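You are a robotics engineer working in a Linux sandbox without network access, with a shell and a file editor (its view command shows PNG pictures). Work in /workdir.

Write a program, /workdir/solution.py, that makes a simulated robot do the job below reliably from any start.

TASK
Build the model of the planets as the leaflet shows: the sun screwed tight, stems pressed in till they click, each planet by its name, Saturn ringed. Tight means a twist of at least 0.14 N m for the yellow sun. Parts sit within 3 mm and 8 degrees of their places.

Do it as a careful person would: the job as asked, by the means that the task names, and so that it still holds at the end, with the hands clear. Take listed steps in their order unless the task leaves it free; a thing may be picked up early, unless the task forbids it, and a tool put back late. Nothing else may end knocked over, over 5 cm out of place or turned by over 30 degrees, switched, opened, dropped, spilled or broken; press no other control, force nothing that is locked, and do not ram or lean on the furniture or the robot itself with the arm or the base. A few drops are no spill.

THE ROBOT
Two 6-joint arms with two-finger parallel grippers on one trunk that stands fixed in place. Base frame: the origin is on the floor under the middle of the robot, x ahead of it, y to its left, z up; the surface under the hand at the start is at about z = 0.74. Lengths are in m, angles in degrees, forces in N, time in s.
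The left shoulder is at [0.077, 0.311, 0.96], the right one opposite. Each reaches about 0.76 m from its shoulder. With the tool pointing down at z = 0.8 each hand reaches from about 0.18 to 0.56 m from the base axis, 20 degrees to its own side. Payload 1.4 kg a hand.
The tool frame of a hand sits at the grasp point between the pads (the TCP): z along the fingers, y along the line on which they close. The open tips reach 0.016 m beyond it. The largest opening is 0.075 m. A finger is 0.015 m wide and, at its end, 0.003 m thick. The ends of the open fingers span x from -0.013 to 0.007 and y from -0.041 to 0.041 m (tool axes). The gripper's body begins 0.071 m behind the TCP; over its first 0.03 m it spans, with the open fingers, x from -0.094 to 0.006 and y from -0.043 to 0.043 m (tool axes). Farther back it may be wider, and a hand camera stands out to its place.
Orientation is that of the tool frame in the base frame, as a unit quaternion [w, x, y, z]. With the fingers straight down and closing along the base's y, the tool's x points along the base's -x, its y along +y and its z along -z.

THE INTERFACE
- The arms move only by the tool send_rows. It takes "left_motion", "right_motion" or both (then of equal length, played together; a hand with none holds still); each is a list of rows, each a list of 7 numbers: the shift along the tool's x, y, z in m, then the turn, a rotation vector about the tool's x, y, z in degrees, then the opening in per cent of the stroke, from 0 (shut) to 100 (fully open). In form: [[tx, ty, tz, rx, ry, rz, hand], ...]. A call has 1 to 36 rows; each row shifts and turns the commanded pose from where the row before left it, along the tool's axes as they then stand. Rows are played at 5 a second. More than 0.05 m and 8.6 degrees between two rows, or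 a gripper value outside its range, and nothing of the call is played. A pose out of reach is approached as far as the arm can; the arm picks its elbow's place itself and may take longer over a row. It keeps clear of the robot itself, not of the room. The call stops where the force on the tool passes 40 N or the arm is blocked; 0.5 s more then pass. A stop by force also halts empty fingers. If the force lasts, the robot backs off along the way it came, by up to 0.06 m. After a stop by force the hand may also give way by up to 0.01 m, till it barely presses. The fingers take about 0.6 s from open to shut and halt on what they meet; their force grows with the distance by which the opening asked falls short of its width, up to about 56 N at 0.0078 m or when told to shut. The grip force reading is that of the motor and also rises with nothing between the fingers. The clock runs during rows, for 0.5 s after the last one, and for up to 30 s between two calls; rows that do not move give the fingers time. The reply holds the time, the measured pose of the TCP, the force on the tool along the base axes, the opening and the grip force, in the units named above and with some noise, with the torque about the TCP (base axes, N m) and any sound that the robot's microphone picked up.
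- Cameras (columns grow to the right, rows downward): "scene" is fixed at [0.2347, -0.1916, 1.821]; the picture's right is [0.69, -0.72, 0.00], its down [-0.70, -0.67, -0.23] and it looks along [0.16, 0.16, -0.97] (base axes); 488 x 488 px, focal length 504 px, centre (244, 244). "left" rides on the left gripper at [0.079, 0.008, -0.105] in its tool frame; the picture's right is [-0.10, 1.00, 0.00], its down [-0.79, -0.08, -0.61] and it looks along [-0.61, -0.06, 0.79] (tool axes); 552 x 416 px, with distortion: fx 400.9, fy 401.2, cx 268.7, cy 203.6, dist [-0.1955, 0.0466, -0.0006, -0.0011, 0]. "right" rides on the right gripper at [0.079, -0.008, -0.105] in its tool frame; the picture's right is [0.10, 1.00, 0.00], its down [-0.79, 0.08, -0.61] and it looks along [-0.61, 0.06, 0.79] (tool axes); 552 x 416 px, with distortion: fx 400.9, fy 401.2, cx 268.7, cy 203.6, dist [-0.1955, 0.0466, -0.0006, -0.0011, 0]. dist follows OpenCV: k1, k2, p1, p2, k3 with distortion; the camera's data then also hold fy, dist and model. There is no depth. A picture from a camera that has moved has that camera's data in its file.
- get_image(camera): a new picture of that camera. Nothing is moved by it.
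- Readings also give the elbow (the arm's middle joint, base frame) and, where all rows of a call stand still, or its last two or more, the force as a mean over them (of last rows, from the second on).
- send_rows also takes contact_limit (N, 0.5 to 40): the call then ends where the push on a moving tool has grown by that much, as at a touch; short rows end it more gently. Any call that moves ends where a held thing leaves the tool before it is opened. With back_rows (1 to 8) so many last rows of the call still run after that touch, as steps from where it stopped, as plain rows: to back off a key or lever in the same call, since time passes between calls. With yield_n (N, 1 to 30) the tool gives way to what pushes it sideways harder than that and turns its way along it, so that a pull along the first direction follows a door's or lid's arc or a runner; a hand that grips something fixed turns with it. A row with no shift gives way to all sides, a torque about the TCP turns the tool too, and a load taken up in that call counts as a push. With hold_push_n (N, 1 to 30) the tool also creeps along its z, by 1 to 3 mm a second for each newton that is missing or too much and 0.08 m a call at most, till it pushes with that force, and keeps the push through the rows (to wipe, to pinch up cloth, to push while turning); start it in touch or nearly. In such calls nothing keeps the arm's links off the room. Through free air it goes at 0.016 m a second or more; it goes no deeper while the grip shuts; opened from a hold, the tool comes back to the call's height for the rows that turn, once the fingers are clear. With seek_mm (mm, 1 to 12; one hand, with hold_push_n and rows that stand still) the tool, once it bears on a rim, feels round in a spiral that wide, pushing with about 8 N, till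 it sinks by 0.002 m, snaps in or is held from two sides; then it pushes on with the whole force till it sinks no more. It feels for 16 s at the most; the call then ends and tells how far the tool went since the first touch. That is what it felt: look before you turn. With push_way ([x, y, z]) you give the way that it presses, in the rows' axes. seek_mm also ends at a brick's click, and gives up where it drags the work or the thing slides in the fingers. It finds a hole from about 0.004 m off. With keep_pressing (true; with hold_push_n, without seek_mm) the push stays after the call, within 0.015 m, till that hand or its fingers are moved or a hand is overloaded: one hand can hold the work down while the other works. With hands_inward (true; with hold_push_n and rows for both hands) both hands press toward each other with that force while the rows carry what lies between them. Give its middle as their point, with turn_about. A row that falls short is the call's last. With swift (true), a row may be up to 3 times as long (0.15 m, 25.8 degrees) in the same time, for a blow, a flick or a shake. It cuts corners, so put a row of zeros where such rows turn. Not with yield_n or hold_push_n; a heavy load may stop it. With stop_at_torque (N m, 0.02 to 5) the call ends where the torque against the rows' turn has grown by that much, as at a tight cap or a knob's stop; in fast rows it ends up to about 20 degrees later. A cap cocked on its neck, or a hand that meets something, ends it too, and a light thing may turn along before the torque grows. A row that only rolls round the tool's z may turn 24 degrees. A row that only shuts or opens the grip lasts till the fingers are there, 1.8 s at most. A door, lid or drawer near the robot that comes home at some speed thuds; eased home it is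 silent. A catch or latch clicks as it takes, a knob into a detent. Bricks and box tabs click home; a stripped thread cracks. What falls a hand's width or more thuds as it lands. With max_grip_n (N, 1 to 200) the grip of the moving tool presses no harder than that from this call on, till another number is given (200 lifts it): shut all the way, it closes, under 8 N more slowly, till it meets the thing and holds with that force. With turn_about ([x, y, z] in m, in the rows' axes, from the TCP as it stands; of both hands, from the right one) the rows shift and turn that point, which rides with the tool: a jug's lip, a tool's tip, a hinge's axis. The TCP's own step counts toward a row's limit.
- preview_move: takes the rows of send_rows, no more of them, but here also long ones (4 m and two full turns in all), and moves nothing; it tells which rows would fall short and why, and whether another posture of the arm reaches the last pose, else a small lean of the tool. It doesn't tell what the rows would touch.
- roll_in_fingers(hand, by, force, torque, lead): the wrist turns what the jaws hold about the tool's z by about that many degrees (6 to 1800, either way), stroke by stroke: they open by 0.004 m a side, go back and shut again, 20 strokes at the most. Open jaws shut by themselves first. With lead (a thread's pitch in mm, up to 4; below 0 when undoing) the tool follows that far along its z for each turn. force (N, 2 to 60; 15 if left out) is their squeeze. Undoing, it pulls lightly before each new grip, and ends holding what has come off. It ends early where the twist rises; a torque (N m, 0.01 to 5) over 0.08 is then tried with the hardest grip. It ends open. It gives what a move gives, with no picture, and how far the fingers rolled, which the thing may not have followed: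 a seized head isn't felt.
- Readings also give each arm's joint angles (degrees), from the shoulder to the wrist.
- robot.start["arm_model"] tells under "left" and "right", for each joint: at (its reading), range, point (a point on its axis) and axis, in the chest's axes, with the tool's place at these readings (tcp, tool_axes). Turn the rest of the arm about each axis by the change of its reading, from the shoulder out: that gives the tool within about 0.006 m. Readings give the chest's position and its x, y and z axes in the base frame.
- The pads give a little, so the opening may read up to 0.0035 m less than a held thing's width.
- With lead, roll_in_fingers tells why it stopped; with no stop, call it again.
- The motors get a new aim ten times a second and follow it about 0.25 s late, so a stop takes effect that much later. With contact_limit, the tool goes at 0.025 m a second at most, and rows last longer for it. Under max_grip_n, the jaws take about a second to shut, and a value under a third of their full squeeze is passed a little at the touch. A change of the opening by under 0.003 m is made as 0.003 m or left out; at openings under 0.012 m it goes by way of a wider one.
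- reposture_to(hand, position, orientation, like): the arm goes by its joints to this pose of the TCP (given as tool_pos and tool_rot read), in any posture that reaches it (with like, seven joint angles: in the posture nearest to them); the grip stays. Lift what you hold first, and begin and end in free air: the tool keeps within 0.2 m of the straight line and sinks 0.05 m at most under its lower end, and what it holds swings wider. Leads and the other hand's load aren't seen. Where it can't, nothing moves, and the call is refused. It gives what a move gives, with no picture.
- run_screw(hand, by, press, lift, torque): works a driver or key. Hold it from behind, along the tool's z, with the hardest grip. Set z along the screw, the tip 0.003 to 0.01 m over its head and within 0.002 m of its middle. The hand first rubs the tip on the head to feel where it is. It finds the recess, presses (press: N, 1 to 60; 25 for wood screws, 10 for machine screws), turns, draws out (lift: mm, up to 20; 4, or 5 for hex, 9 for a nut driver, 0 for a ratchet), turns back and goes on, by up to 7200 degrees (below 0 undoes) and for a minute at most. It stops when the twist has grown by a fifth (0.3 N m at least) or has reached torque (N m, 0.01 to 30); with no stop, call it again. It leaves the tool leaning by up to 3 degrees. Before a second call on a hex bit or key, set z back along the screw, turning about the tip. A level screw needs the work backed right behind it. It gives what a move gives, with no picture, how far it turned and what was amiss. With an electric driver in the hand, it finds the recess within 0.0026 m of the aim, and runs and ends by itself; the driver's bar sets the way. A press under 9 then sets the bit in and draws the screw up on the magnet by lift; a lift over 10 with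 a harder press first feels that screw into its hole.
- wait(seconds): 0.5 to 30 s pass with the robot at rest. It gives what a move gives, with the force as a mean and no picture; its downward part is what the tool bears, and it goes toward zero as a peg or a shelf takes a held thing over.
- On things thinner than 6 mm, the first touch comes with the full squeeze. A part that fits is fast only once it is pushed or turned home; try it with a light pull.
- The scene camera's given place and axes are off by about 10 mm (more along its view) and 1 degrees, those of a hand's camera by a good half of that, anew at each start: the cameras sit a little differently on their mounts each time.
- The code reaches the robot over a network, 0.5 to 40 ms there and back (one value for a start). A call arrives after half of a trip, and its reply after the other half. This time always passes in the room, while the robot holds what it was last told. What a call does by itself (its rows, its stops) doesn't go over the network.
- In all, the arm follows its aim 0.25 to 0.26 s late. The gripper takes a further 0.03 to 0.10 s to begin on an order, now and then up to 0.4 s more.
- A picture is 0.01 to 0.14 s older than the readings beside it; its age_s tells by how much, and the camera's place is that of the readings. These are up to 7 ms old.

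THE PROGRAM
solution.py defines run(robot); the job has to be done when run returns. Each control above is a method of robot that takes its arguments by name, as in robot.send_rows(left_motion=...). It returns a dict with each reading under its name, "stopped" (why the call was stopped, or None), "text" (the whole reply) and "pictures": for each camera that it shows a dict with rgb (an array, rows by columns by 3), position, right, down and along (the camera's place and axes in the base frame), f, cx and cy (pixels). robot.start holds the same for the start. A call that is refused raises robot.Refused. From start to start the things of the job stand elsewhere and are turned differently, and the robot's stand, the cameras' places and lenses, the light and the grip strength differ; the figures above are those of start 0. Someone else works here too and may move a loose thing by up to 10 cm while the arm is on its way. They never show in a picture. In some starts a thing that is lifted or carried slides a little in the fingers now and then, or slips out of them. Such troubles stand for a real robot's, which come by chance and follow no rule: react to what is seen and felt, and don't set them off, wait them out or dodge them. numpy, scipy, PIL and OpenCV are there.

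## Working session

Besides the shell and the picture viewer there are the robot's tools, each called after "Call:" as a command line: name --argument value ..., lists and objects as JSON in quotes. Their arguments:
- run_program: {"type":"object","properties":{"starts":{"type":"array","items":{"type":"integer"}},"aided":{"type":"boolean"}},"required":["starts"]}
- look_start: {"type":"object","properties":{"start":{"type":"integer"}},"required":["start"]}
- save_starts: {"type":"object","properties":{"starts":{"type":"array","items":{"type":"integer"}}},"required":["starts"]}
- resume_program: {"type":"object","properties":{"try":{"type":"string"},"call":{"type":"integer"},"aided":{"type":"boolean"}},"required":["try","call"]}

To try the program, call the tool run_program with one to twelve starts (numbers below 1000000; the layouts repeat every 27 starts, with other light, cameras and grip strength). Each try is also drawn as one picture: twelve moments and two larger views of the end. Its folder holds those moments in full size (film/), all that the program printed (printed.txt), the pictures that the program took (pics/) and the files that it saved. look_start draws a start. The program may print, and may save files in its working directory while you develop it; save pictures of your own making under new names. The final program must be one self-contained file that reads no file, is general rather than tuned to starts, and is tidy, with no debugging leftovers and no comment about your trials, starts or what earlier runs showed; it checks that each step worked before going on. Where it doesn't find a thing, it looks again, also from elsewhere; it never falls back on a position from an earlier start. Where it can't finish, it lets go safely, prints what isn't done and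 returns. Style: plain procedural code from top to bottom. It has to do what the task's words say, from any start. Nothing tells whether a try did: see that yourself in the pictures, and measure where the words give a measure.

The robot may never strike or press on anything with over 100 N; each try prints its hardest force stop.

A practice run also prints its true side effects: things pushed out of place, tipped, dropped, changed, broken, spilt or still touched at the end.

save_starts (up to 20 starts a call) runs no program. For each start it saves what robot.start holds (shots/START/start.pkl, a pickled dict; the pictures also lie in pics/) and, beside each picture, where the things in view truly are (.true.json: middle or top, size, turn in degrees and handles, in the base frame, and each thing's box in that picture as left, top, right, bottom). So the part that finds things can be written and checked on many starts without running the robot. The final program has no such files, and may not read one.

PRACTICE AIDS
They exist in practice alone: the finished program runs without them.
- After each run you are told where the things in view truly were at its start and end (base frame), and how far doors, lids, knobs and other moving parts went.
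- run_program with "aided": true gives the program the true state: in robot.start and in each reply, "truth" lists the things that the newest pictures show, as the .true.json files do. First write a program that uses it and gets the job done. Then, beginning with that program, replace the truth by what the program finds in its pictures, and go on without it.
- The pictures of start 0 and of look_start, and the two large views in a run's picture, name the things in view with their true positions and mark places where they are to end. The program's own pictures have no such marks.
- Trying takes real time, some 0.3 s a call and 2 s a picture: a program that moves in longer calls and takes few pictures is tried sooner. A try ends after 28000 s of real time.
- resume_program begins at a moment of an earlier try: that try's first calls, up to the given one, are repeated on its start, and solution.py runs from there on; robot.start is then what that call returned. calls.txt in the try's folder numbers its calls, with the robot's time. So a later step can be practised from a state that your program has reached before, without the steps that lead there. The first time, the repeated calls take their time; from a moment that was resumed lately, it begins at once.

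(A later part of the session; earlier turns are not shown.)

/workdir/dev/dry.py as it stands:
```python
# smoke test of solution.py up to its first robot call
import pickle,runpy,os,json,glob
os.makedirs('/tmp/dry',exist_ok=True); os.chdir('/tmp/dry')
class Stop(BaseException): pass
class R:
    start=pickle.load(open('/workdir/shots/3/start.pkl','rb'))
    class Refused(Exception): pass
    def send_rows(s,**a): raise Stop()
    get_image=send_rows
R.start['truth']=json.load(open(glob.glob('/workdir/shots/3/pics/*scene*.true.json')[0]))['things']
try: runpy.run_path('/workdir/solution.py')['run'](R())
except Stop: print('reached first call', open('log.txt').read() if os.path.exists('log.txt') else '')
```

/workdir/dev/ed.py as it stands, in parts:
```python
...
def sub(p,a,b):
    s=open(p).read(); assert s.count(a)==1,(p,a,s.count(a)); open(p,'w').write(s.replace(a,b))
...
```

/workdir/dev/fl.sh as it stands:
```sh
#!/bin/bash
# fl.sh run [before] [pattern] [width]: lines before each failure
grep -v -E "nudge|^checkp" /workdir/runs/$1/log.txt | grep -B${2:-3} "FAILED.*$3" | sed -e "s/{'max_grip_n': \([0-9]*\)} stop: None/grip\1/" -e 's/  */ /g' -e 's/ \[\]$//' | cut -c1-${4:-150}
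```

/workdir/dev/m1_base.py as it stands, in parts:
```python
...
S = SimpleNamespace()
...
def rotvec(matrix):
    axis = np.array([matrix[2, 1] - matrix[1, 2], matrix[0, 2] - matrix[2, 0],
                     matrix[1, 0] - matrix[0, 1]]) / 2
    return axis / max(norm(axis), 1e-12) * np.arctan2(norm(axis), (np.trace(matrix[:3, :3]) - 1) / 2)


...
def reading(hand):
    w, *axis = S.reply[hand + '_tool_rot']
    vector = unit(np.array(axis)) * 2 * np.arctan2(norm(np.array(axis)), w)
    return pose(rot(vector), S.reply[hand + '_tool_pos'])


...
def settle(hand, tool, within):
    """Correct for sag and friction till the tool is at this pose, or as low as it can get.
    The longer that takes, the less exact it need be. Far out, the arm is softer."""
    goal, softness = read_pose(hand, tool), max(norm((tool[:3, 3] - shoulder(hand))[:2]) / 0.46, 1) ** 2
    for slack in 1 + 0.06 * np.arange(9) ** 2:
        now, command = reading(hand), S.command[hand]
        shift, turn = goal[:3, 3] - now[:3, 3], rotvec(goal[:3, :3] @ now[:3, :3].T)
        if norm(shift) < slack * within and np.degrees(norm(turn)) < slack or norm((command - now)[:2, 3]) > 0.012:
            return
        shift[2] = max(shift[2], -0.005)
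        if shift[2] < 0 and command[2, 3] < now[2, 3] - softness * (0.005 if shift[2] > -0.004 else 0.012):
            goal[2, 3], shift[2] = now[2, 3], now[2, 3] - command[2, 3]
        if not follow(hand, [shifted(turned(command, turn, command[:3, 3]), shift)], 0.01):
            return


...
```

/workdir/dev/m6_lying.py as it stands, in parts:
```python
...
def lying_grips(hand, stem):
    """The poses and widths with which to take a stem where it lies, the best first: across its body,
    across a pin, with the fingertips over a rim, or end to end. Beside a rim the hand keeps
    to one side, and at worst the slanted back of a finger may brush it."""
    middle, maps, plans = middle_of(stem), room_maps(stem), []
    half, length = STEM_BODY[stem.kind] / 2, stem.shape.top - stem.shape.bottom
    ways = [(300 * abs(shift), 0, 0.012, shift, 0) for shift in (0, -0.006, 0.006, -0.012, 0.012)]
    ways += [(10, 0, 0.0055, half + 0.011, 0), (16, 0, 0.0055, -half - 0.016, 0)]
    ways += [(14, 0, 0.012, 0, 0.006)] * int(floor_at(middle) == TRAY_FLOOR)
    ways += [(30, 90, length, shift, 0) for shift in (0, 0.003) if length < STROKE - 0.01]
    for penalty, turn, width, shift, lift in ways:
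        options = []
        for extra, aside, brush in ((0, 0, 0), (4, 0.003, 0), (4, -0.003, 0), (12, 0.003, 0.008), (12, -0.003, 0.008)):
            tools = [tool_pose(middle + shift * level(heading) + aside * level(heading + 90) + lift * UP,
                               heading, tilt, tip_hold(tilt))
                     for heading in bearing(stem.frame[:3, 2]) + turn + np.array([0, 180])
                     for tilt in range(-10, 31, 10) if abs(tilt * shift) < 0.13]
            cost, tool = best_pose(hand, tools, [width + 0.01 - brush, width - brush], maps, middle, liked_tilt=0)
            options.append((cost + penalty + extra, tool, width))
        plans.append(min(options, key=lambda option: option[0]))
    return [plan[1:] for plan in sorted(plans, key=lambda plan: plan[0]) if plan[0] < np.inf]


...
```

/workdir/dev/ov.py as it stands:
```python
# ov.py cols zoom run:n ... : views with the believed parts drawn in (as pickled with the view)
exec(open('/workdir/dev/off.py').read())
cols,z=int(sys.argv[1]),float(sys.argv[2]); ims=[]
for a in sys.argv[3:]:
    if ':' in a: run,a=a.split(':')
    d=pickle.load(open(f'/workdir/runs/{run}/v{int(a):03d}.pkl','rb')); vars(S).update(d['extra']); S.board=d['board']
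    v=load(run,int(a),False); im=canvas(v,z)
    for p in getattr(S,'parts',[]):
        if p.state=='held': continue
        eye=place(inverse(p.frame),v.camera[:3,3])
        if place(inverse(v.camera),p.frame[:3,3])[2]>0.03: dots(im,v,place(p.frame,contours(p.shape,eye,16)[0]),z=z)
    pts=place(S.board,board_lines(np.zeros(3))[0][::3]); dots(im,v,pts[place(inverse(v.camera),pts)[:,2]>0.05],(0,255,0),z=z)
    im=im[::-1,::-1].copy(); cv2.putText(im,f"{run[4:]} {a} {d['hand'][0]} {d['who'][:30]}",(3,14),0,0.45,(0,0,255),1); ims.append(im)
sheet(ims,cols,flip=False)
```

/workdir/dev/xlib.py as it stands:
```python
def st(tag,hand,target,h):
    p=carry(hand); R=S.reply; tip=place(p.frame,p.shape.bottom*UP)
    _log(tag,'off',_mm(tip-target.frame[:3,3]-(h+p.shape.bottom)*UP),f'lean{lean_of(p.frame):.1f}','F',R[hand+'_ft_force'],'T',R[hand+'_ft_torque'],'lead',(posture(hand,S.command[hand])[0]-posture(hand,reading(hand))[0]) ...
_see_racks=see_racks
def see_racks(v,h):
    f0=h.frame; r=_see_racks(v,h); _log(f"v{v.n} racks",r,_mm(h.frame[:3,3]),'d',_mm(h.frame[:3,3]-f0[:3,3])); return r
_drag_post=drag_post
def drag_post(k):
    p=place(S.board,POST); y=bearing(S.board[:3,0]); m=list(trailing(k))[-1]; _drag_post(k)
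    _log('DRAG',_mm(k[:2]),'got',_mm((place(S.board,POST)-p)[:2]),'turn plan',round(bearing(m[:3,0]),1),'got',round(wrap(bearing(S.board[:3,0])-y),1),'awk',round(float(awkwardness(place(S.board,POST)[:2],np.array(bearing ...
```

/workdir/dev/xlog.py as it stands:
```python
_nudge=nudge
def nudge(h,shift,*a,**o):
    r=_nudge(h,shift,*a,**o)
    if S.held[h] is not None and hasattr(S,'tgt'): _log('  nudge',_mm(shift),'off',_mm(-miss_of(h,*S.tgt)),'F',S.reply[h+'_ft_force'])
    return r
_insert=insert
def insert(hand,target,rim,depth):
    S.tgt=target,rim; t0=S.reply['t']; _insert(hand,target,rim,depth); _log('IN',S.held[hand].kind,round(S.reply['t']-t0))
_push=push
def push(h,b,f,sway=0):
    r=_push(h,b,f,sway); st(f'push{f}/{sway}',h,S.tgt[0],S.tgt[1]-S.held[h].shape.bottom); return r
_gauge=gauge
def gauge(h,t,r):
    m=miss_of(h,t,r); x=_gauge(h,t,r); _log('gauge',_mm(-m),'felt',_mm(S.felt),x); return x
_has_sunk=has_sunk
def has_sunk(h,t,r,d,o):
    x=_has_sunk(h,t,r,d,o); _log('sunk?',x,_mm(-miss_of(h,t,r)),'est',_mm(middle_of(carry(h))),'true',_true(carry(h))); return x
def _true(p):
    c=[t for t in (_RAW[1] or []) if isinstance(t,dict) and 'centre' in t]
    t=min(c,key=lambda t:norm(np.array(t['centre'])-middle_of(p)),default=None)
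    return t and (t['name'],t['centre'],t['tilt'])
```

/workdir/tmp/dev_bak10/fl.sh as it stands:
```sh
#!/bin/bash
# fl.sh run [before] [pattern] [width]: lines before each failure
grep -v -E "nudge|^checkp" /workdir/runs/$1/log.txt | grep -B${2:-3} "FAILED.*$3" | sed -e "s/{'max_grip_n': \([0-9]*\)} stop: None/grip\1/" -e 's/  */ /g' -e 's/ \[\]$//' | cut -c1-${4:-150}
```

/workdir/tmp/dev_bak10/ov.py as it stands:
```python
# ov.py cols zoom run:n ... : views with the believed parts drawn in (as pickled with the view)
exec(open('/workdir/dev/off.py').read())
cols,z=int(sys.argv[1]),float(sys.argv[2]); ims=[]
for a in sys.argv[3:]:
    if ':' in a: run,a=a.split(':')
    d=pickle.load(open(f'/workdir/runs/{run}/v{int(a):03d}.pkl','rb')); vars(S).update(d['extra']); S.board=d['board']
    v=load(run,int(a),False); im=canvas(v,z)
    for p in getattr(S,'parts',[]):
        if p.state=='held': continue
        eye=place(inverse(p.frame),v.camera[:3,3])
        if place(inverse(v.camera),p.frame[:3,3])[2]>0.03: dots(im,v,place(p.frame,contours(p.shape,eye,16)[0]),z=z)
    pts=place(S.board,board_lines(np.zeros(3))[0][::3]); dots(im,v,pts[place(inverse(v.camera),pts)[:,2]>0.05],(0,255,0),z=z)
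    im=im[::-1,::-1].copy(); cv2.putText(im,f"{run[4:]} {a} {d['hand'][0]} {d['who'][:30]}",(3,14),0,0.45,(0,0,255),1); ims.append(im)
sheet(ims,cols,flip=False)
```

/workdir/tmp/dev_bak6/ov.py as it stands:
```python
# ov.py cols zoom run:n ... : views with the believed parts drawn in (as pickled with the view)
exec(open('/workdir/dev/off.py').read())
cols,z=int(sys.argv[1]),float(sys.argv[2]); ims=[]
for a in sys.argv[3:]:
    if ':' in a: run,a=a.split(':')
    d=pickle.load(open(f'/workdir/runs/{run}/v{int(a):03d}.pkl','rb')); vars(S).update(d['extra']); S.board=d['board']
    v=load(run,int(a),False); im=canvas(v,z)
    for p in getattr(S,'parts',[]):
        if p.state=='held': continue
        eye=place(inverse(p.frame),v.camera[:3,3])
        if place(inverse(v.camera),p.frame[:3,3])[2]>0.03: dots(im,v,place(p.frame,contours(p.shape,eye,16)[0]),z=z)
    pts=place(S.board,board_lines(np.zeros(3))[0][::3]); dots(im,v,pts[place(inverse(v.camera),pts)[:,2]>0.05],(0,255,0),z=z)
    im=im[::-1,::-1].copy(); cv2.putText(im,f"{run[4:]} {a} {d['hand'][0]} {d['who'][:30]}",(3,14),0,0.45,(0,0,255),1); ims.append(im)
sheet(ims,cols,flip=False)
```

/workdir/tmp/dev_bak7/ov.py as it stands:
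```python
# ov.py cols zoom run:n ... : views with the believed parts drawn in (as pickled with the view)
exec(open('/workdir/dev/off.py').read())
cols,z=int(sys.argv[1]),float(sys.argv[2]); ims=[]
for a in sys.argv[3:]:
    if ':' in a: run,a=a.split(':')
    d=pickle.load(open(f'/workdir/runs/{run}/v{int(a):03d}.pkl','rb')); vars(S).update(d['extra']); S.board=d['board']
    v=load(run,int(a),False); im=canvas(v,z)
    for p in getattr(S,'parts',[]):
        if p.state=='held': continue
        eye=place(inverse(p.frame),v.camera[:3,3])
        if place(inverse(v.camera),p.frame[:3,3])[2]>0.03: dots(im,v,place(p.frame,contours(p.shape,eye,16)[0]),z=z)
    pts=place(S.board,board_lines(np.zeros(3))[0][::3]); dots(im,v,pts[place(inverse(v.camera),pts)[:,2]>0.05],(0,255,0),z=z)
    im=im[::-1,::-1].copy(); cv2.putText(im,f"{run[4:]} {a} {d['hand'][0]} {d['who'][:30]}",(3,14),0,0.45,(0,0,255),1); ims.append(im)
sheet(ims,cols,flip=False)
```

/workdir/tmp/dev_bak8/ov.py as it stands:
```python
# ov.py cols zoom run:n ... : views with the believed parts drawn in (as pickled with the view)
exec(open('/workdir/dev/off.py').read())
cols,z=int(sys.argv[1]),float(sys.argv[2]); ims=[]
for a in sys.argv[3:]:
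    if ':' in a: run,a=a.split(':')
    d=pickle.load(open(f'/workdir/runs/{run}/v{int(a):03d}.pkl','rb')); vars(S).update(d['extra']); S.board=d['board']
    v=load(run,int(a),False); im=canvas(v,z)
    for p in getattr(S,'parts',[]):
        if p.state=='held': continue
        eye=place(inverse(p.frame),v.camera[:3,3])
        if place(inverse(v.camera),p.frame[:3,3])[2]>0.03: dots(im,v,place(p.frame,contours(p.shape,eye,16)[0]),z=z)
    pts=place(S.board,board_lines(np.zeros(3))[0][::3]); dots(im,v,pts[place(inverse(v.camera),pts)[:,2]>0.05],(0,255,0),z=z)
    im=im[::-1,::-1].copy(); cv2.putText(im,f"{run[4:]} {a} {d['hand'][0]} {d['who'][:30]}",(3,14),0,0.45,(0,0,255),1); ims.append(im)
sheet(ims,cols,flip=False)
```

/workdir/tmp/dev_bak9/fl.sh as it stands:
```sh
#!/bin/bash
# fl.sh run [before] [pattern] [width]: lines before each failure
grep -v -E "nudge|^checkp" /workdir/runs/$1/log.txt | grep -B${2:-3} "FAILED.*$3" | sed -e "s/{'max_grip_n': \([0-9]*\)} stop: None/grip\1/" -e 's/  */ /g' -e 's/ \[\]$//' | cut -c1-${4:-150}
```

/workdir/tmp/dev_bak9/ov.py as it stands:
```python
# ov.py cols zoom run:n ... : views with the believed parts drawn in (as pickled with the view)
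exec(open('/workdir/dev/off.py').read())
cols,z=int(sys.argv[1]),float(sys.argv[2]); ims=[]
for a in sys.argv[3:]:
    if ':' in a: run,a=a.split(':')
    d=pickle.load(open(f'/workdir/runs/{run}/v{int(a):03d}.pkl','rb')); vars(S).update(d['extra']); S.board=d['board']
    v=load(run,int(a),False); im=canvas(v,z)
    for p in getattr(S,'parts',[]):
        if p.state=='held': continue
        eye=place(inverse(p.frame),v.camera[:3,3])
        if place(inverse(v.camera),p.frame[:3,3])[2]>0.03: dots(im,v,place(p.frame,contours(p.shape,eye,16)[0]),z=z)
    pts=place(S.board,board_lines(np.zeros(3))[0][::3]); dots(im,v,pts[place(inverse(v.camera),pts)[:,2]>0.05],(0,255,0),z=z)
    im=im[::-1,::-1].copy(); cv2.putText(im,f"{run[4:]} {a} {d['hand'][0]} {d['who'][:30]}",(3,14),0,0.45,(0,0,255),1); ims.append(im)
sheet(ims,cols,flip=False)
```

```bash
cd /workdir; python3 dev/ov.py 3 1.1 059_start248:165 170 179 059_start257:201 205 206
```

```text
(no output)
```

View /workdir/tmp/a.png

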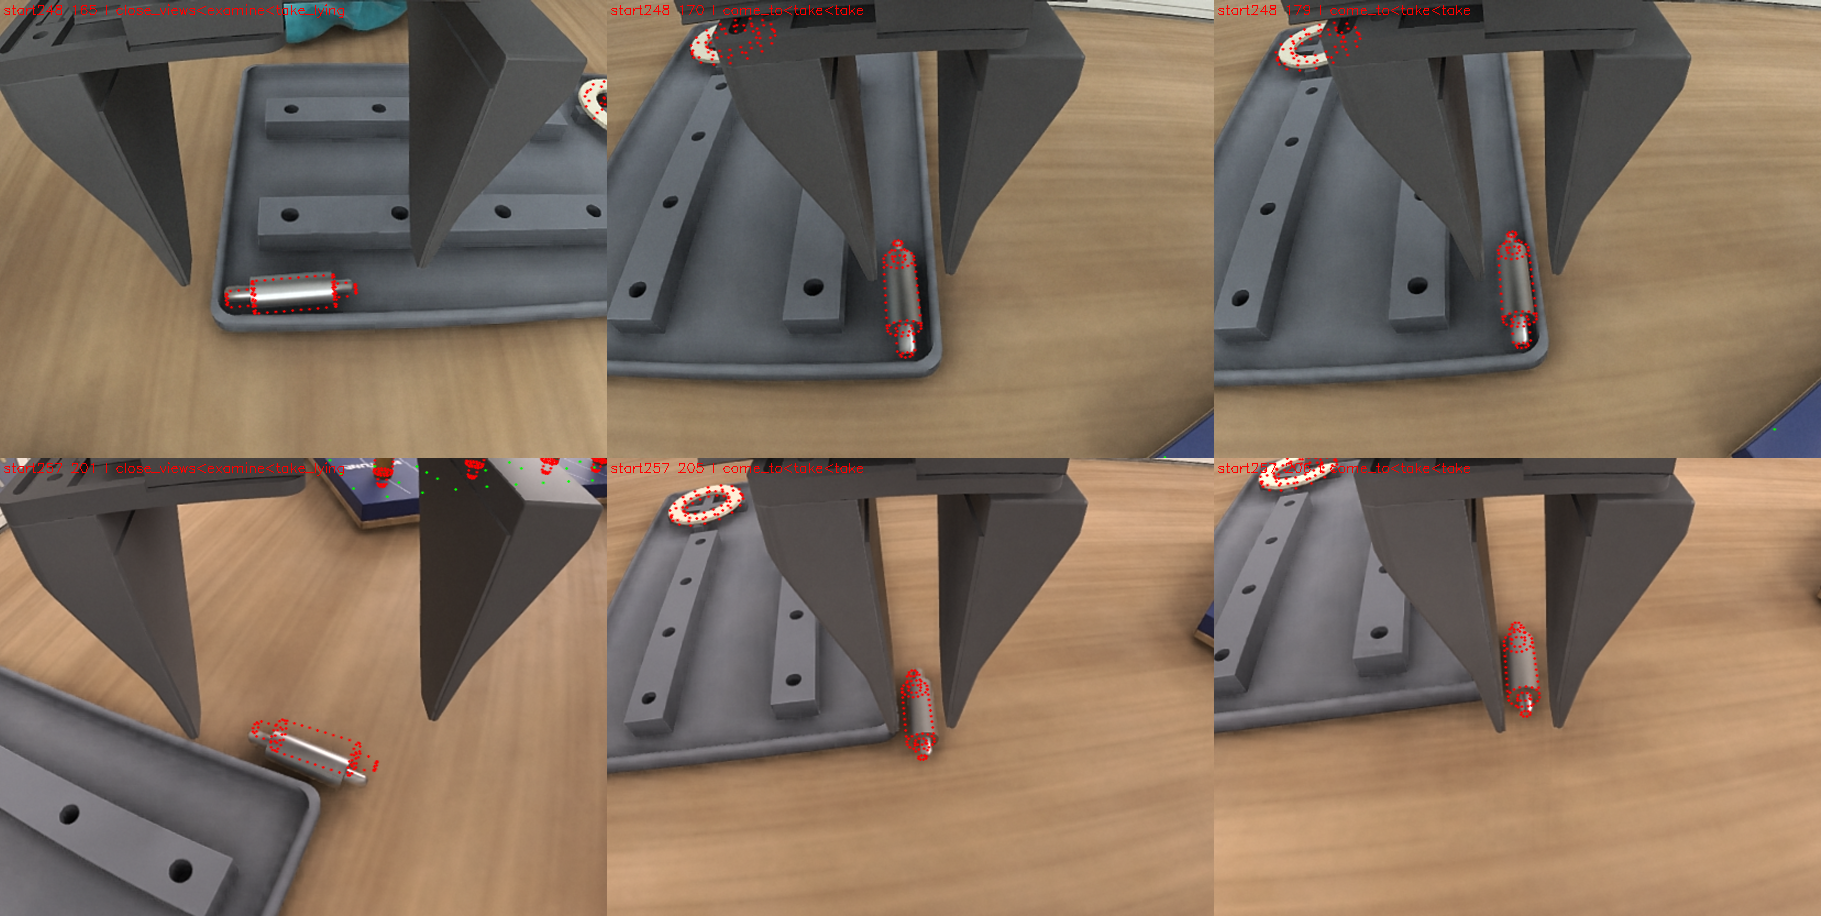

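```bash
cd /workdir; for r in runs/0[45]*; do s=${r##*start}; l=$((s%27)); if [ -f $r/log.txt ] && [ $l = 5 -o $l = 14 -o $l = 8 -o $l = 20 -o $l = 26 -o $l = 3 -o $l = 16 ]; then echo "== $r layout $l"; grep -E "max_grip_n': 20\}" $r/log.txt | grep -v "gap 0.05" | sed -e "s/{'max_grip_n': \([0-9]*\)} stop: None/grip\1/" -e 's/  */ /g' | cut -c1-140; fi; done; for r in 056_start201 056_start205 058_start226; do dev/fl.sh $r 3 "did not get down"; done
```

```text
== runs/043_start113 layout 5
[1313 c977] l grip20 F [1.6, -0.3, -0.4] gap 0.0154 tool [420.5 350.2 767.1] tilt0.1 cmd-read [3.5 1.7 3.4] []
[1373 c1014] l grip20 F [0.1, -0.3, 0.0] gap 0.0101 tool [419.3 350.2 769.4] tilt0.1 cmd-read [1.9 0.1 2.5] []
[1891 c1393] l grip20 F [2.0, -0.1, 4.9] gap 0.011 tool [312.3 427.8 756.7] tilt0.1 cmd-read [ 2.2 0.1 -3.7] []
[2138 c1547] l grip20 F [0.3, -0.2, -0.3] gap 0.0108 tool [462.3 407.4 763.6] tilt-0.2 cmd-read [-3. -0.8 -3.8] []
== runs/043_start124 layout 16
[1080 c814] l grip20 F [-0.5, 0.2, 2.4] gap 0.0109 tool [437.4 379.6 762.6] tilt0.2 cmd-read [-3.5 -1.4 -3.3] []
== runs/043_start128 layout 20
[1058 c781] l grip20 F [-1.6, -0.4, 3.6] gap 0.0 tool [395.4 374.5 770.2] tilt-0.8 cmd-read [-5.4 -2. -0.5] ['stops so far:1, the hardest at
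== runs/043_start134 layout 26
[973 c707] l grip20 F [-1.1, -0.1, 0.6] gap 0.0042 tool [415.3 355.9 758.6] tilt0.3 cmd-read [-0.9 -0.7 -2.6] []
== runs/044_start140 layout 5
[985 c710] l grip20 F [-0.1, 0.1, 2.2] gap 0.0109 tool [419.2 351.4 768.1] tilt-0.1 cmd-read [4.4 0.5 0.6] []
[1037 c746] l grip20 F [0.8, -0.3, 1.0] gap 0.0109 tool [477.3 260.1 760.7] tilt0.0 cmd-read [-1.8 0.9 -3. ] []
[1116 c795] l grip20 F [-2.2, 1.4, 1.5] gap 0.0109 tool [499.7 165.3 757.1] tilt-0.0 cmd-read [-3.3 0.3 -3.8] []
[1163 c827] l grip20 F [-2.0, 0.8, 1.8] gap 0.0112 tool [477.9 267.7 756.9] tilt-0.1 cmd-read [-7.1 0.8 -5.3] []
[1212 c863] l grip20 F [-0.3, 0.5, -1.0] gap 0.0109 tool [477.9 267.2 758.9] tilt-0.1 cmd-read [-0.6 -1.4 -1.6] []
[1383 c958] l grip20 F [0.0, 0.4, 0.0] gap 0.0109 tool [478.1 271.8 757.5] tilt-0.0 cmd-read [-0.1 -2. -0.6] []
[1652 c1132] l grip20 F [1.6, 0.6, 0.4] gap 0.0109 tool [451.9 414.8 766.7] tilt-0.1 cmd-read [1.5 0.5 7.4] []
== runs/049_start165 layout 3
[966 c714] l grip20 F [-0.2, -0.1, 1.2] gap 0.0108 tool [382.9 322.3 762.3] tilt10.1 cmd-read [-0.4 0.9 -0.1] []
== runs/049_start170 layout 8
[1015 c731] l grip20 F [0.7, -0.3, 1.0] gap 0.0109 tool [423. 190.5 757. ] tilt-0.2 cmd-read [ 1.8 -0. 0.1] []
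== runs/050_start176 layout 14
[1028 c767] l grip20 F [0.6, 1.5, 0.8] gap 0.0 tool [366.7 380.3 758. ] tilt-0.4 cmd-read [-1.3 -0.6 -2. ] []
[1096 c808] l grip20 F [1.2, -0.4, 0.8] gap 0.0109 tool [412. 376.6 758.1] tilt0.2 cmd-read [-4. -1.3 -3.8] []
== runs/053_start192 layout 3
== runs/054_start192 layout 3
[1125 c676] l grip20 F [6.2, 1.2, -0.5] gap 0.0109 tool [558.1 353.5 773.5] tilt0.2 cmd-read [-1.7 -1.1 -5.2] []
[1842 c1124] l grip20 F [0.9, -0.4, 0.5] gap 0.0111 tool [394.2 241.6 757.2] tilt-0.2 cmd-read [-0.1 0.1 -0.3] []
[2009 c1246] l grip20 F [3.4, 1.4, 2.3] gap 0.047 tool [457.5 115.5 757. ] tilt0.5 cmd-read [ 0.6 -5.1 0.1] []
== runs/056_start194 layout 5
[954 c688] l grip20 F [0.0, 0.6, 1.6] gap 0.0108 tool [419.7 346.8 768. ] tilt0.1 cmd-read [-0.6 0.2 -1.3] []
== runs/056_start205 layout 16
[1100 c788] l grip20 F [-0.4, 0.2, 0.2] gap 0.004 tool [450. 377.5 762.9] tilt-0.2 cmd-read [-1.6 -4.7 -1.5] []
== runs/056_start215 layout 26
[1059 c724] l grip20 F [0.6, 0.4, 3.4] gap 0.004 tool [413.4 352.9 757.4] tilt0.2 cmd-read [-4.4 1.8 -3.6] []
== runs/057_start236 layout 20
[1134 c827] l grip20 F [0.3, 0.1, 0.7] gap 0.0041 tool [383.9 385.6 758.7] tilt-0.0 cmd-read [ 2.3 1.6 -0.3] []
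== runs/058_start232 layout 16
[1206 c838] l grip20 F [0.3, -0.1, 0.8] gap 0.0109 tool [423.7 374.2 762.6] tilt0.1 cmd-read [-3.1 -1.1 -1.8] []
== runs/058_start242 layout 26
[1104 c788] l grip20 F [-0.2, 1.1, 2.4] gap 0.004 tool [414.1 355.6 757.1] tilt-0.2 cmd-read [ 5.7 2.4 -0.7] []
== runs/059_start246 layout 3
[955 c717] l grip20 F [-1.0, -0.2, 0.6] gap 0.0109 tool [383.5 323.2 760.8] tilt9.9 cmd-read [-2.8 2.2 -2.1] []
== runs/059_start248 layout 5
[1020 c737] l grip20 F [-0.6, -0.2, 1.8] gap 0.0155 tool [421.4 349.9 767.5] tilt-0.3 cmd-read [ 1.4 -2.8 1. ] []
[1082 c771] l grip20 F [2.3, -0.7, 0.2] gap 0.0152 tool [420.4 350.4 767.8] tilt-0.2 cmd-read [1.5 2.5 3.3] []
[1246 c855] l grip20 F [-0.9, -0.3, 0.2] gap 0.011 tool [421.5 351.7 768.4] tilt0.1 cmd-read [2.4 1.1 3.1] []
== runs/059_start251 layout 8
[998 c742] l grip20 F [0.8, 1.4, 2.9] gap 0.011 tool [383. 252.1 758. ] tilt9.9 cmd-read [ 1.4 -2.5 0.6] []
== runs/059_start257 layout 14
[1232 c934] l grip20 F [0.7, 0.1, -0.1] gap 0.0 tool [365.6 379.2 757.8] tilt0.2 cmd-read [-2. -1.3 2.1] []
[1295 c973] l grip20 F [1.9, 0.2, 3.6] gap 0.005 tool [425.3 373.8 757. ] tilt-0.2 cmd-read [ 3.4 -0.7 -5.9] []
[341 c224] v62 sun/loose ok q0.92 s1.00 at[629.1 322.8 773.4] d[-0.9 2. -1.6] lean0.0 intool[16.6 5.1 47.3]
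[345 c229] v63 sun/loose ok q0.94 s1.00 at[628.9 323.4 773. ] d[0.3 0.6 0.3] lean0.0 intool[ 6.3 0.7 22.4]
[350 c235] l grip200 F [4.1, 0.4, 0.0] gap 0.0586 tool [622.9 323. 782.3] tilt24.5 cmd-read [ 1.1 -2. -0.7]
[355 c242] FAILED the fingers did not get down to the sun part take<take<fetch<set_sun<screw_sun
[1554 c1193] v275 Jupiter/loose ok q0.98 s1.00 at[ 647. -159. 770.] d[-2.3 0.9 -0.8] lean0.0 intool[23.8 0.8 47.6]
[1558 c1198] v276 Jupiter/loose ok q0.98 s1.00 at[ 647.3 -158.7 770.5] d[-0.6 0.2 -0.2] lean0.0 intool[ 4.8 0.3 20.5]
[1564 c1204] r grip200 F [-1.2, -1.0, -0.8] gap 0.0493 tool [ 641.5 -159.1 778.2] tilt34.8 cmd-read [-1.2 0.3 -3. ]
[1568 c1210] FAILED the fingers did not get down to the Jupiter part take<take<fetch<set_planet<traced
[1148 c835] v195 short/loose ok q0.77 s1.00 at[255.7 418.7 746.2] d[0.9 2. 1. ] lean91.8 intool[-18.3 4.8 67.2]
[1151 c838] v196 short/loose ok q0.83 s1.00 at[255.9 418.8 746.3] d[-0.1 0.2 -0.1] lean91.6 intool[ 0.5 -0.4 39.5]
[1155 c843] l grip200 F [0.3, -0.7, -1.2] gap 0.0165 tool [281.6 416.7 765.1] tilt-34.8 cmd-read [0.5 1.5 0.1]
[1159 c848] FAILED the fingers did not get down to the short part take<take<take_slanted<take_lying<stand_up
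```

```bash
cd /workdir; for r in runs/0[45]*; do if [ -f $r/log.txt ]; then grep -v nudge $r/log.txt | grep -B2 -E "max_grip_n': 20\}.* gap 0\.0(0[0-6]| )" | grep -E "loose|: 20\}" | sed -e "s/{'max_grip_n': \([0-9]*\)} stop: None/grip\1/" -e 's/  */ /g' -e "s|^|${r##runs/} |" | cut -c1-170; fi; done; grep -n "FINGER\b" dev/m2_board.py | head; sed -n '/^FINGER/,/^def fingers/p' dev/m2_board.py | head -30
```

```text
043_start120 [1824 c1335] v364 long/loose FAIL q0.47 s0.67 at[450.3 407.7 757.5] d[0. 0. 0.] lean90.5 intool[-81.2 0.4 26.8]
043_start120 [1833 c1344] l grip20 F [3.5, 0.7, -0.6] gap 0.0041 tool [373.3 387.2 765.9] tilt0.2 cmd-read [-0.5 2. 0.4] []
043_start128 [1058 c781] l grip20 F [-1.6, -0.4, 3.6] gap 0.0 tool [395.4 374.5 770.2] tilt-0.8 cmd-read [-5.4 -2. -0.5] ['stops so far:1, the hardest at 40 N']
043_start134 [966 c699] v158 short/loose ok q0.87 s1.00 at[392.9 387.5 748. ] d[ 1.4 0.2 -0.4] lean91.4 intool[38.5 2.5 27.2]
043_start134 [973 c707] l grip20 F [-1.1, -0.1, 0.6] gap 0.0042 tool [415.3 355.9 758.6] tilt0.3 cmd-read [-0.9 -0.7 -2.6] []
050_start176 [1019 c757] v170 short/loose ok q0.88 s1.00 at[416.3 377. 748.8] d[ 0.8 0.5 -1. ] lean90.4 intool[-48.7 0.6 26.5]
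050_start176 [1028 c767] l grip20 F [0.6, 1.5, 0.8] gap 0.0 tool [366.7 380.3 758. ] tilt-0.4 cmd-read [-1.3 -0.6 -2. ] []
054_start190 [1229 c843] v202 short/loose ok q0.61 s1.00 at[373.9 -28.9 766.3] d[ 1. 1. -4.8] lean90.6 intool[ 7.6 -15. 11.2]
054_start190 [1239 c851] l grip20 F [-1.8, 1.8, 1.5] gap 0.0 tool [385.6 -35.6 779.1] tilt29.9 cmd-read [ 0. 1. -0.3] []
056_start205 [1091 c778] v170 short/loose FAIL q0.34 s1.00 at[414.8 390.6 750.4] d[0. 0. 0.] lean89.2 intool[37.4 -0.8 28.4]
056_start205 [1100 c788] l grip20 F [-0.4, 0.2, 0.2] gap 0.004 tool [450. 377.5 762.9] tilt-0.2 cmd-read [-1.6 -4.7 -1.5] []
056_start215 [1052 c718] v161 short/loose ok q0.78 s1.00 at[393.3 384.8 747.2] d[ 0.3 -0.2 -0.6] lean89.2 intool[38.3 0.7 27.1]
056_start215 [1059 c724] l grip20 F [0.6, 0.4, 3.4] gap 0.004 tool [413.4 352.9 757.4] tilt0.2 cmd-read [-4.4 1.8 -3.6] []
057_start236 [1127 c820] v188 short/loose ok q0.84 s1.00 at[395.5 350.1 747.5] d[-0.8 0.2 -0.8] lean89.9 intool[37.6 -3.9 28.9]
057_start236 [1134 c827] l grip20 F [0.3, 0.1, 0.7] gap 0.0041 tool [383.9 385.6 758.7] tilt-0.0 cmd-read [ 2.3 1.6 -0.3] []
058_start242 [1097 c782] v174 short/loose ok q0.77 s1.00 at[392.8 387.7 747.6] d[-0.1 -0.3 -0.2] lean89.8 intool[38.3 0.2 27.9]
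058_start242 [1104 c788] l grip20 F [-0.2, 1.1, 2.4] gap 0.004 tool [414.1 355.6 757.1] tilt-0.2 cmd-read [ 5.7 2.4 -0.7] []
059_start257 [1227 c929] v206 short/loose ok q0.85 s1.00 at[415.2 376.6 749. ] d[ 1.3 -0.4 -1.2] lean88.8 intool[-47.1 -1. 28.1]
059_start257 [1232 c934] l grip20 F [0.7, 0.1, -0.1] gap 0.0 tool [365.6 379.2 757.8] tilt0.2 cmd-read [-2. -1.3 2.1] []
059_start257 [1286 c962] v215 short/loose ok q0.63 s1.00 at[417.6 376. 746.8] d[ 0.7 0.2 -0.3] lean90.7 intool[ 9.1 3.2 28.9]
059_start257 [1295 c973] l grip20 F [1.9, 0.2, 3.6] gap 0.005 tool [425.3 373.8 757. ] tilt-0.2 cmd-read [ 3.4 -0.7 -5.9] []
```

```bash
cd /workdir/dev; cp -r /workdir/dev /workdir/tmp/dev_bak11; python3 - <<'E'
exec(open('/workdir/dev/ed.py').read())
p='/workdir/dev/m1_base.py'
sub(p,"""    for slack in 1 + 0.06 * np.arange(9) ** 2:
        now, command = reading(hand), S.command[hand]
        shift, turn = goal[:3, 3] - now[:3, 3], rotvec(goal[:3, :3] @ now[:3, :3].T)
""","""    landed = False
    for slack in 1 + 0.06 * np.arange(9) ** 2:
        now, command = reading(hand), S.command[hand]
        shift, turn = (goal - now)[:3, 3] * [1, 1, not landed], rotvec(goal[:3, :3] @ now[:3, :3].T)
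""")
sub(p,"""        shift[2] = max(shift[2], -0.005)
        if shift[2] < 0 and command[2, 3] < now[2, 3] - softness * (0.005 if shift[2] > -0.004 else 0.012):
            goal[2, 3], shift[2] = now[2, 3], now[2, 3] - command[2, 3]
""","""        shift[2], lead = max(shift[2], -0.005), (now - command)[2, 3] / softness
        if shift[2] < 0 and lead > (0.005 if shift[2] > -0.004 else 0.012):
            landed, shift[2] = True, softness * (lead - 0.003)
""")
p='/workdir/dev/m6_lying.py'
sub(p,"-half - 0.016, 0)]","-half - 0.013, 0)]")
sub(p,"(14, 0, 0.012, 0, 0.006)","(14, 0, 0.012, 0, 0.007)")
E
cat xlib.py xlog.py xfull.py > /tmp/x.py; ./build.sh /tmp/x.py; python3 dry.py | tail -5; df -h /workdir | tail -1; du -sh /workdir/runs
```

```text
2693 ../solution.py
reached first call 
/dev/vda        252G   36G   47G  44% /
34G	/workdir/runs
```

```bash
cd /workdir/runs; du -sh 059_start246 059_start246/pics; for r in 04[0-9]_* 05[0-3]_*; do rm -f $r/v*.pkl; done; df -h /workdir | tail -1
```

```text
388M	059_start246
/dev/vda        252G   22G   60G  27% /
```

Call:
run_program --starts '[275,284,278,282,286,280]' --aided true

```text
start 275: the program ran to its end; ended at 1740 s after 1311 calls; force stops 0; side effects: none; picture: runs/060_start275/film.png
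truly, at the start (base frame, m): planet board middle [0.518, 0.134, 0.77], turned -116.0 degrees; grey planet middle [0.505, -0.2, 0.754], turned -90.0 degrees; cream planet middle [0.44, -0.12, 0.757], turned -90.0 degrees; blue planet middle [0.573, -0.2, 0.757], turned -90.0 degrees; red planet middle [0.505, -0.12, 0.755], turned -90.0 degrees; orange planet middle [0.645, -0.12, 0.766], turned -90.0 degrees; planet ring middle [0.632, 0.46, 0.755], turned -90.0 degrees; beige planet middle [0.645, -0.2, 0.762], turned -90.0 degrees; teal planet middle [0.44, -0.2, 0.76], turned -90.0 degrees; purple planet middle [0.573, -0.12, 0.759], turned -90.0 degrees; short silver stem middle [0.435, 0.346, 0.751], turned 94.0 degrees; long gold stem middle [0.435, 0.45, 0.786], turned -90.0 degrees; short silver stem middle [0.48, 0.38, 0.771], turned -90.0 degrees; long gold stem middle [0.48, 0.45, 0.786], turned -90.0 degrees; short silver stem middle [0.525, 0.38, 0.771], turned -90.0 degrees; long gold stem middle [0.525, 0.45, 0.786], turned -90.0 degrees
truly, at the end (base frame, m): planet board middle [0.359, 0.096, 0.77], turned -68.0 degrees; grey planet middle [0.292, 0.152, 0.8], turned -39.0 degrees; blue planet middle [0.312, 0.104, 0.803], turned -71.0 degrees; red planet middle [0.4, 0.113, 0.831], turned -72.0 degrees; orange planet middle [0.337, 0.043, 0.812], turned -55.0 degrees; planet ring middle [0.427, 0.049, 0.838], turned -171.0 degrees; beige planet middle [0.427, 0.048, 0.838], turned -57.0 degrees; teal planet middle [0.365, -0.026, 0.806], turned -72.0 degrees; purple planet middle [0.454, -0.019, 0.835], turned -113.0 degrees; short silver stem middle [0.365, -0.026, 0.775], turned 61.0 degrees; short silver stem middle [0.292, 0.153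, 0.775], turned -165.0 degrees; long gold stem middle [0.401, 0.113, 0.79], turned -139.0 degrees; long gold stem middle [0.427, 0.048, 0.79], turned -143.0 degrees; short silver stem middle [0.337, 0.043, 0.775], turned -144.0 degrees; long gold stem middle [0.454, -0.019, 0.79], turned -146.0 degrees; yellow sun middle [0.309, 0.218, 0.817], turned -119.0 degrees
Setback: the short part was missed
The model is built.

start 284: the program ran to its end; ended at 1681 s after 1278 calls; force stops 0; side effects: none; picture: runs/060_start284/film.png
truly, at the start (base frame, m): planet board middle [0.481, 0.121, 0.77], turned -10.0 degrees; grey planet middle [0.49, -0.162, 0.754], turned -91.0 degrees; cream planet middle [0.426, -0.081, 0.757], turned -91.0 degrees; blue planet middle [0.558, -0.163, 0.757], turned -91.0 degrees; red planet middle [0.491, -0.082, 0.755], turned -91.0 degrees; orange planet middle [0.631, -0.084, 0.766], turned -91.0 degrees; planet ring middle [0.632, 0.51, 0.755], turned -90.0 degrees; beige planet middle [0.63, -0.164, 0.762], turned -91.0 degrees; teal planet middle [0.425, -0.161, 0.76], turned -91.0 degrees; purple planet middle [0.559, -0.083, 0.759], turned -91.0 degrees; short silver stem middle [0.417, 0.374, 0.746], turned -5.0 degrees; long gold stem middle [0.435, 0.5, 0.786], turned -90.0 degrees; short silver stem middle [0.48, 0.43, 0.771], turned -90.0 degrees; long gold stem middle [0.48, 0.5, 0.786], turned -90.0 degrees; short silver stem middle [0.525, 0.43, 0.771], turned -90.0 degrees; long gold stem middle [0.525, 0.5, 0.786], turned -90.0 degrees
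truly, at the end (base frame, m): planet board middle [0.366, 0.048, 0.77], turned 25.0 degrees; grey planet middle [0.313, -0.022, 0.8], turned -59.0 degrees; cream planet middle [0.297, 0.065, 0.833], turned -54.0 degrees; blue planet middle [0.36, 0.0, 0.803], turned -60.0 degrees; red planet middle [0.347, 0.088, 0.831], turned -93.0 degrees; orange planet middle [0.419, 0.029, 0.812], turned -68.0 degrees; planet ring middle [0.409, 0.12, 0.838], turned -159.0 degrees; beige planet middle [0.41, 0.119, 0.838], turned -81.0 degrees; teal planet middle [0.487, 0.061, 0.806], turned -70.0 degrees; purple planet middle [0.475, 0.15, 0.835], turned -97.0 degrees; short silver stem middle [0.487, 0.061, 0.775], turned 158.0 degrees; long gold stem middle [0.297, 0.065, 0.79], turned -167.0 degrees; short silver stem middle [0.313, -0.022, 0.775], turned -150.0 degrees; long gold stem middle [0.347, 0.089, 0.79], turned -155.0 degrees; short silver stem middle [0.36, 0.001, 0.775], turned -149.0 degrees; long gold stem middle [0.41, 0.119, 0.79], turned -143.0 degrees
The model is built.

start 278: the program ran to its end; ended at 1870 s after 1433 calls; force stops 0; side effects: none; picture: runs/060_start278/film.png
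truly, at the start (base frame, m): planet board middle [0.462, 0.083, 0.77], turned -21.0 degrees; grey planet middle [0.505, -0.25, 0.754], turned -90.0 degrees; cream planet middle [0.44, -0.17, 0.757], turned -90.0 degrees; blue planet middle [0.573, -0.25, 0.757], turned -90.0 degrees; red planet middle [0.505, -0.17, 0.755], turned -90.0 degrees; orange planet middle [0.645, -0.17, 0.766], turned -90.0 degrees; planet ring middle [0.632, 0.41, 0.755], turned -90.0 degrees; beige planet middle [0.645, -0.25, 0.762], turned -90.0 degrees; teal planet middle [0.44, -0.25, 0.76], turned -90.0 degrees; purple planet middle [0.573, -0.17, 0.759], turned -90.0 degrees; short silver stem middle [0.408, 0.268, 0.746], turned -65.0 degrees; long gold stem middle [0.435, 0.4, 0.786], turned -90.0 degrees; short silver stem middle [0.48, 0.33, 0.771], turned -90.0 degrees; long gold stem middle [0.48, 0.4, 0.786], turned -90.0 degrees; short silver stem middle [0.525, 0.33, 0.771], turned -90.0 degrees; long gold stem middle [0.525, 0.4, 0.786], turned -90.0 degrees
truly, at the end (base frame, m): planet board middle [0.378, 0.063, 0.77], turned -13.0 degrees; grey planet middle [0.293, 0.041, 0.8], turned -37.0 degrees; blue planet middle [0.344, 0.03, 0.803], turned -47.0 degrees; red planet middle [0.388, 0.107, 0.831], turned -94.0 degrees; orange planet middle [0.408, 0.015, 0.812], turned -59.0 degrees; planet ring middle [0.456, 0.092, 0.838], turned -159.0 degrees; beige planet middle [0.456, 0.092, 0.838], turned -49.0 degrees; teal planet middle [0.481, -0.002, 0.806], turned -63.0 degrees; purple planet middle [0.527, 0.075, 0.835], turned -75.0 degrees; short silver stem middle [0.481, -0.002, 0.775], turned -132.0 degrees; long gold stem middle [0.335, 0.119,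 0.79], turned -139.0 degrees; long gold stem middle [0.388, 0.107, 0.79], turned -135.0 degrees; long gold stem middle [0.457, 0.091, 0.79], turned -130.0 degrees; short silver stem middle [0.408, 0.015, 0.775], turned -134.0 degrees; long gold stem middle [0.527, 0.075, 0.79], turned -128.0 degrees; teal t-shirt middle [0.492, 0.637, 0.784], its own corners (two of the hem, then the upper outer ends) [[0.398, 0.63, 0.743], [0.502, 0.656, 0.742], [0.411, 0.509, 0.752], [0.423, 0.697, 0.741]], the middle of its top edge [0.602, 0.606, 0.745], 12% lying open
The model is built.

start 282: the program ran to its end; ended at 1642 s after 1303 calls; force stops 0; side effects: none; picture: runs/060_start282/film.png
truly, at the start (base frame, m): planet board middle [0.439, 0.067, 0.77], turned 163.0 degrees; grey planet middle [0.495, -0.262, 0.754], turned -92.0 degrees; cream planet middle [0.433, -0.18, 0.757], turned -92.0 degrees; blue planet middle [0.563, -0.264, 0.757], turned -92.0 degrees; red planet middle [0.498, -0.182, 0.755], turned -92.0 degrees; orange planet middle [0.638, -0.187, 0.766], turned -92.0 degrees; planet ring middle [0.632, 0.41, 0.755], turned -90.0 degrees; beige planet middle [0.635, -0.267, 0.762], turned -92.0 degrees; teal planet middle [0.431, -0.26, 0.76], turned -92.0 degrees; purple planet middle [0.566, -0.184, 0.759], turned -92.0 degrees; short silver stem middle [0.24, 0.297, 0.746], turned 119.0 degrees; long gold stem middle [0.435, 0.4, 0.786], turned -90.0 degrees; short silver stem middle [0.48, 0.33, 0.771], turned -90.0 degrees; long gold stem middle [0.48, 0.4, 0.786], turned -90.0 degrees; short silver stem middle [0.525, 0.33, 0.771], turned -90.0 degrees; long gold stem middle [0.525, 0.4, 0.786], turned -90.0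 degrees
truly, at the end (base frame, m): planet board middle [0.387, 0.038, 0.77], turned -132.0 degrees; grey planet middle [0.41, 0.123, 0.8], turned -59.0 degrees; cream planet middle [0.457, 0.049, 0.833], turned -67.0 degrees; blue planet middle [0.375, 0.084, 0.803], turned -84.0 degrees; red planet middle [0.42, 0.008, 0.831], turned -65.0 degrees; orange planet middle [0.331, 0.035, 0.812], turned -51.0 degrees; planet ring middle [0.373, -0.043, 0.838], turned 178.0 degrees; beige planet middle [0.373, -0.044, 0.838], turned -57.0 degrees; teal planet middle [0.28, -0.021, 0.806], turned -47.0 degrees; purple planet middle [0.325, -0.098, 0.835], turned -107.0 degrees; short silver stem middle [0.28, -0.02, 0.775], turned 112.0 degrees; long gold stem middle [0.458, 0.049, 0.79], turned -138.0 degrees; short silver stem middle [0.41, 0.123, 0.775], turned -163.0 degrees; long gold stem middle [0.421, 0.008, 0.79], turned -144.0 degrees; short silver stem middle [0.375, 0.084, 0.775], turned -130.0 degrees; long gold stem middle [0.374, -0.044, 0.79], turned -151.0 degrees
The model is built.

start 286: the program ran to its end; ended at 1722 s after 1284 calls; force stops 0; side effects: none; picture: runs/060_start286/film.png
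truly, at the start (base frame, m): planet board middle [0.48, 0.123, 0.77], turned 165.0 degrees; grey planet middle [0.505, -0.25, 0.754], turned -90.0 degrees; cream planet middle [0.44, -0.17, 0.757], turned -90.0 degrees; blue planet middle [0.573, -0.25, 0.757], turned -90.0 degrees; red planet middle [0.505, -0.17, 0.755], turned -90.0 degrees; orange planet middle [0.645, -0.17, 0.766], turned -90.0 degrees; planet ring middle [0.632, 0.41, 0.755], turned -90.0 degrees; beige planet middle [0.645, -0.25, 0.762], turned -90.0 degrees; teal planet middle [0.44, -0.25, 0.76], turned -90.0 degrees; purple planet middle [0.573, -0.17, 0.759], turned -90.0 degrees; short silver stem middle [0.438, 0.371, 0.751], turned 120.0 degrees; long gold stem middle [0.435, 0.4, 0.786], turned -90.0 degrees; short silver stem middle [0.48, 0.33, 0.771], turned -90.0 degrees; long gold stem middle [0.48, 0.4, 0.786], turned -90.0 degrees; short silver stem middle [0.525, 0.33, 0.771], turned -90.0 degrees; long gold stem middle [0.525, 0.4, 0.786], turned -90.0 degrees
truly, at the end (base frame, m): planet board middle [0.354, 0.061, 0.77], turned 115.0 degrees; grey planet middle [0.423, 0.006, 0.8], turned -61.0 degrees; cream planet middle [0.336, -0.008, 0.833], turned -62.0 degrees; blue planet middle [0.401, 0.054, 0.803], turned -50.0 degrees; red planet middle [0.313, 0.042, 0.831], turned -52.0 degrees; orange planet middle [0.374, 0.114, 0.812], turned -70.0 degrees; planet ring middle [0.284, 0.107, 0.838], turned -164.0 degrees; beige planet middle [0.284, 0.105, 0.838], turned -63.0 degrees; teal planet middle [0.342, 0.182, 0.806], turned -19.0 degrees; purple planet middle [0.254, 0.17, 0.835], turned -77.0 degrees; short silver stem middle [0.342, 0.182, 0.775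], turned 152.0 degrees; long gold stem middle [0.336, -0.008, 0.79], turned -153.0 degrees; short silver stem middle [0.423, 0.007, 0.775], turned -114.0 degrees; long gold stem middle [0.313, 0.042, 0.79], turned -149.0 degrees; short silver stem middle [0.401, 0.054, 0.775], turned -131.0 degrees; long gold stem middle [0.284, 0.105, 0.79], turned -144.0 degrees
The model is built.

start 280: the program ran to its end; ended at 1808 s after 1408 calls; force stops 0; side effects: none; picture: runs/060_start280/film.png
truly, at the start (base frame, m): planet board middle [0.443, 0.191, 0.77], turned 21.0 degrees; grey planet middle [0.499, -0.155, 0.754], turned -90.0 degrees; cream planet middle [0.435, -0.075, 0.757], turned -90.0 degrees; red planet middle [0.5, -0.075, 0.755], turned -90.0 degrees; orange planet middle [0.64, -0.076, 0.766], turned -90.0 degrees; planet ring middle [0.633, 0.501, 0.755], turned -89.0 degrees; beige planet middle [0.639, -0.156, 0.762], turned -90.0 degrees; teal planet middle [0.434, -0.155, 0.76], turned -90.0 degrees; purple planet middle [0.568, -0.076, 0.759], turned -90.0 degrees; short silver stem middle [0.288, 0.414, 0.746], turned 173.0 degrees; long gold stem middle [0.436, 0.489, 0.786], turned -89.0 degrees; short silver stem middle [0.482, 0.419, 0.771], turned -89.0 degrees; long gold stem middle [0.481, 0.489, 0.786], turned -89.0 degrees; short silver stem middle [0.527, 0.42, 0.771], turned -89.0 degrees; long gold stem middle [0.526, 0.49, 0.786], turned -89.0 degrees; short silver stem middle [0.572, 0.42, 0.771], turned -89.0 degrees
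truly, at the end (base frame, m): planet board middle [0.367, 0.047, 0.77], turned 44.0 degrees; grey planet middle [0.338, -0.036, 0.8], turned -63.0 degrees; cream planet middle [0.295, 0.041, 0.833], turned -66.0 degrees; blue planet middle [0.376, 0.001, 0.803], turned -61.0 degrees; red planet middle [0.335, 0.08, 0.831], turned -102.0 degrees; orange planet middle [0.424, 0.047, 0.812], turned -57.0 degrees; planet ring middle [0.385, 0.13, 0.838], turned -170.0 degrees; beige planet middle [0.385, 0.129, 0.838], turned -48.0 degrees; teal planet middle [0.477, 0.099, 0.806], turned -56.0 degrees; purple planet middle [0.437, 0.179, 0.835], turned -81.0 degrees; short silver stem middle [0.477, 0.099, 0.775], turned 150.0 degrees; long gold stem middle [0.296, 0.042, 0.79], turned -168.0 degrees; short silver stem middle [0.338, -0.035, 0.775], turned 174.0 degrees; long gold stem middle [0.335, 0.08, 0.79], turned -155.0 degrees; short silver stem middle [0.376, 0.001, 0.775], turned -148.0 degrees; long gold stem middle [0.386, 0.128, 0.79], turned -142.0 degrees
The model is built.
```

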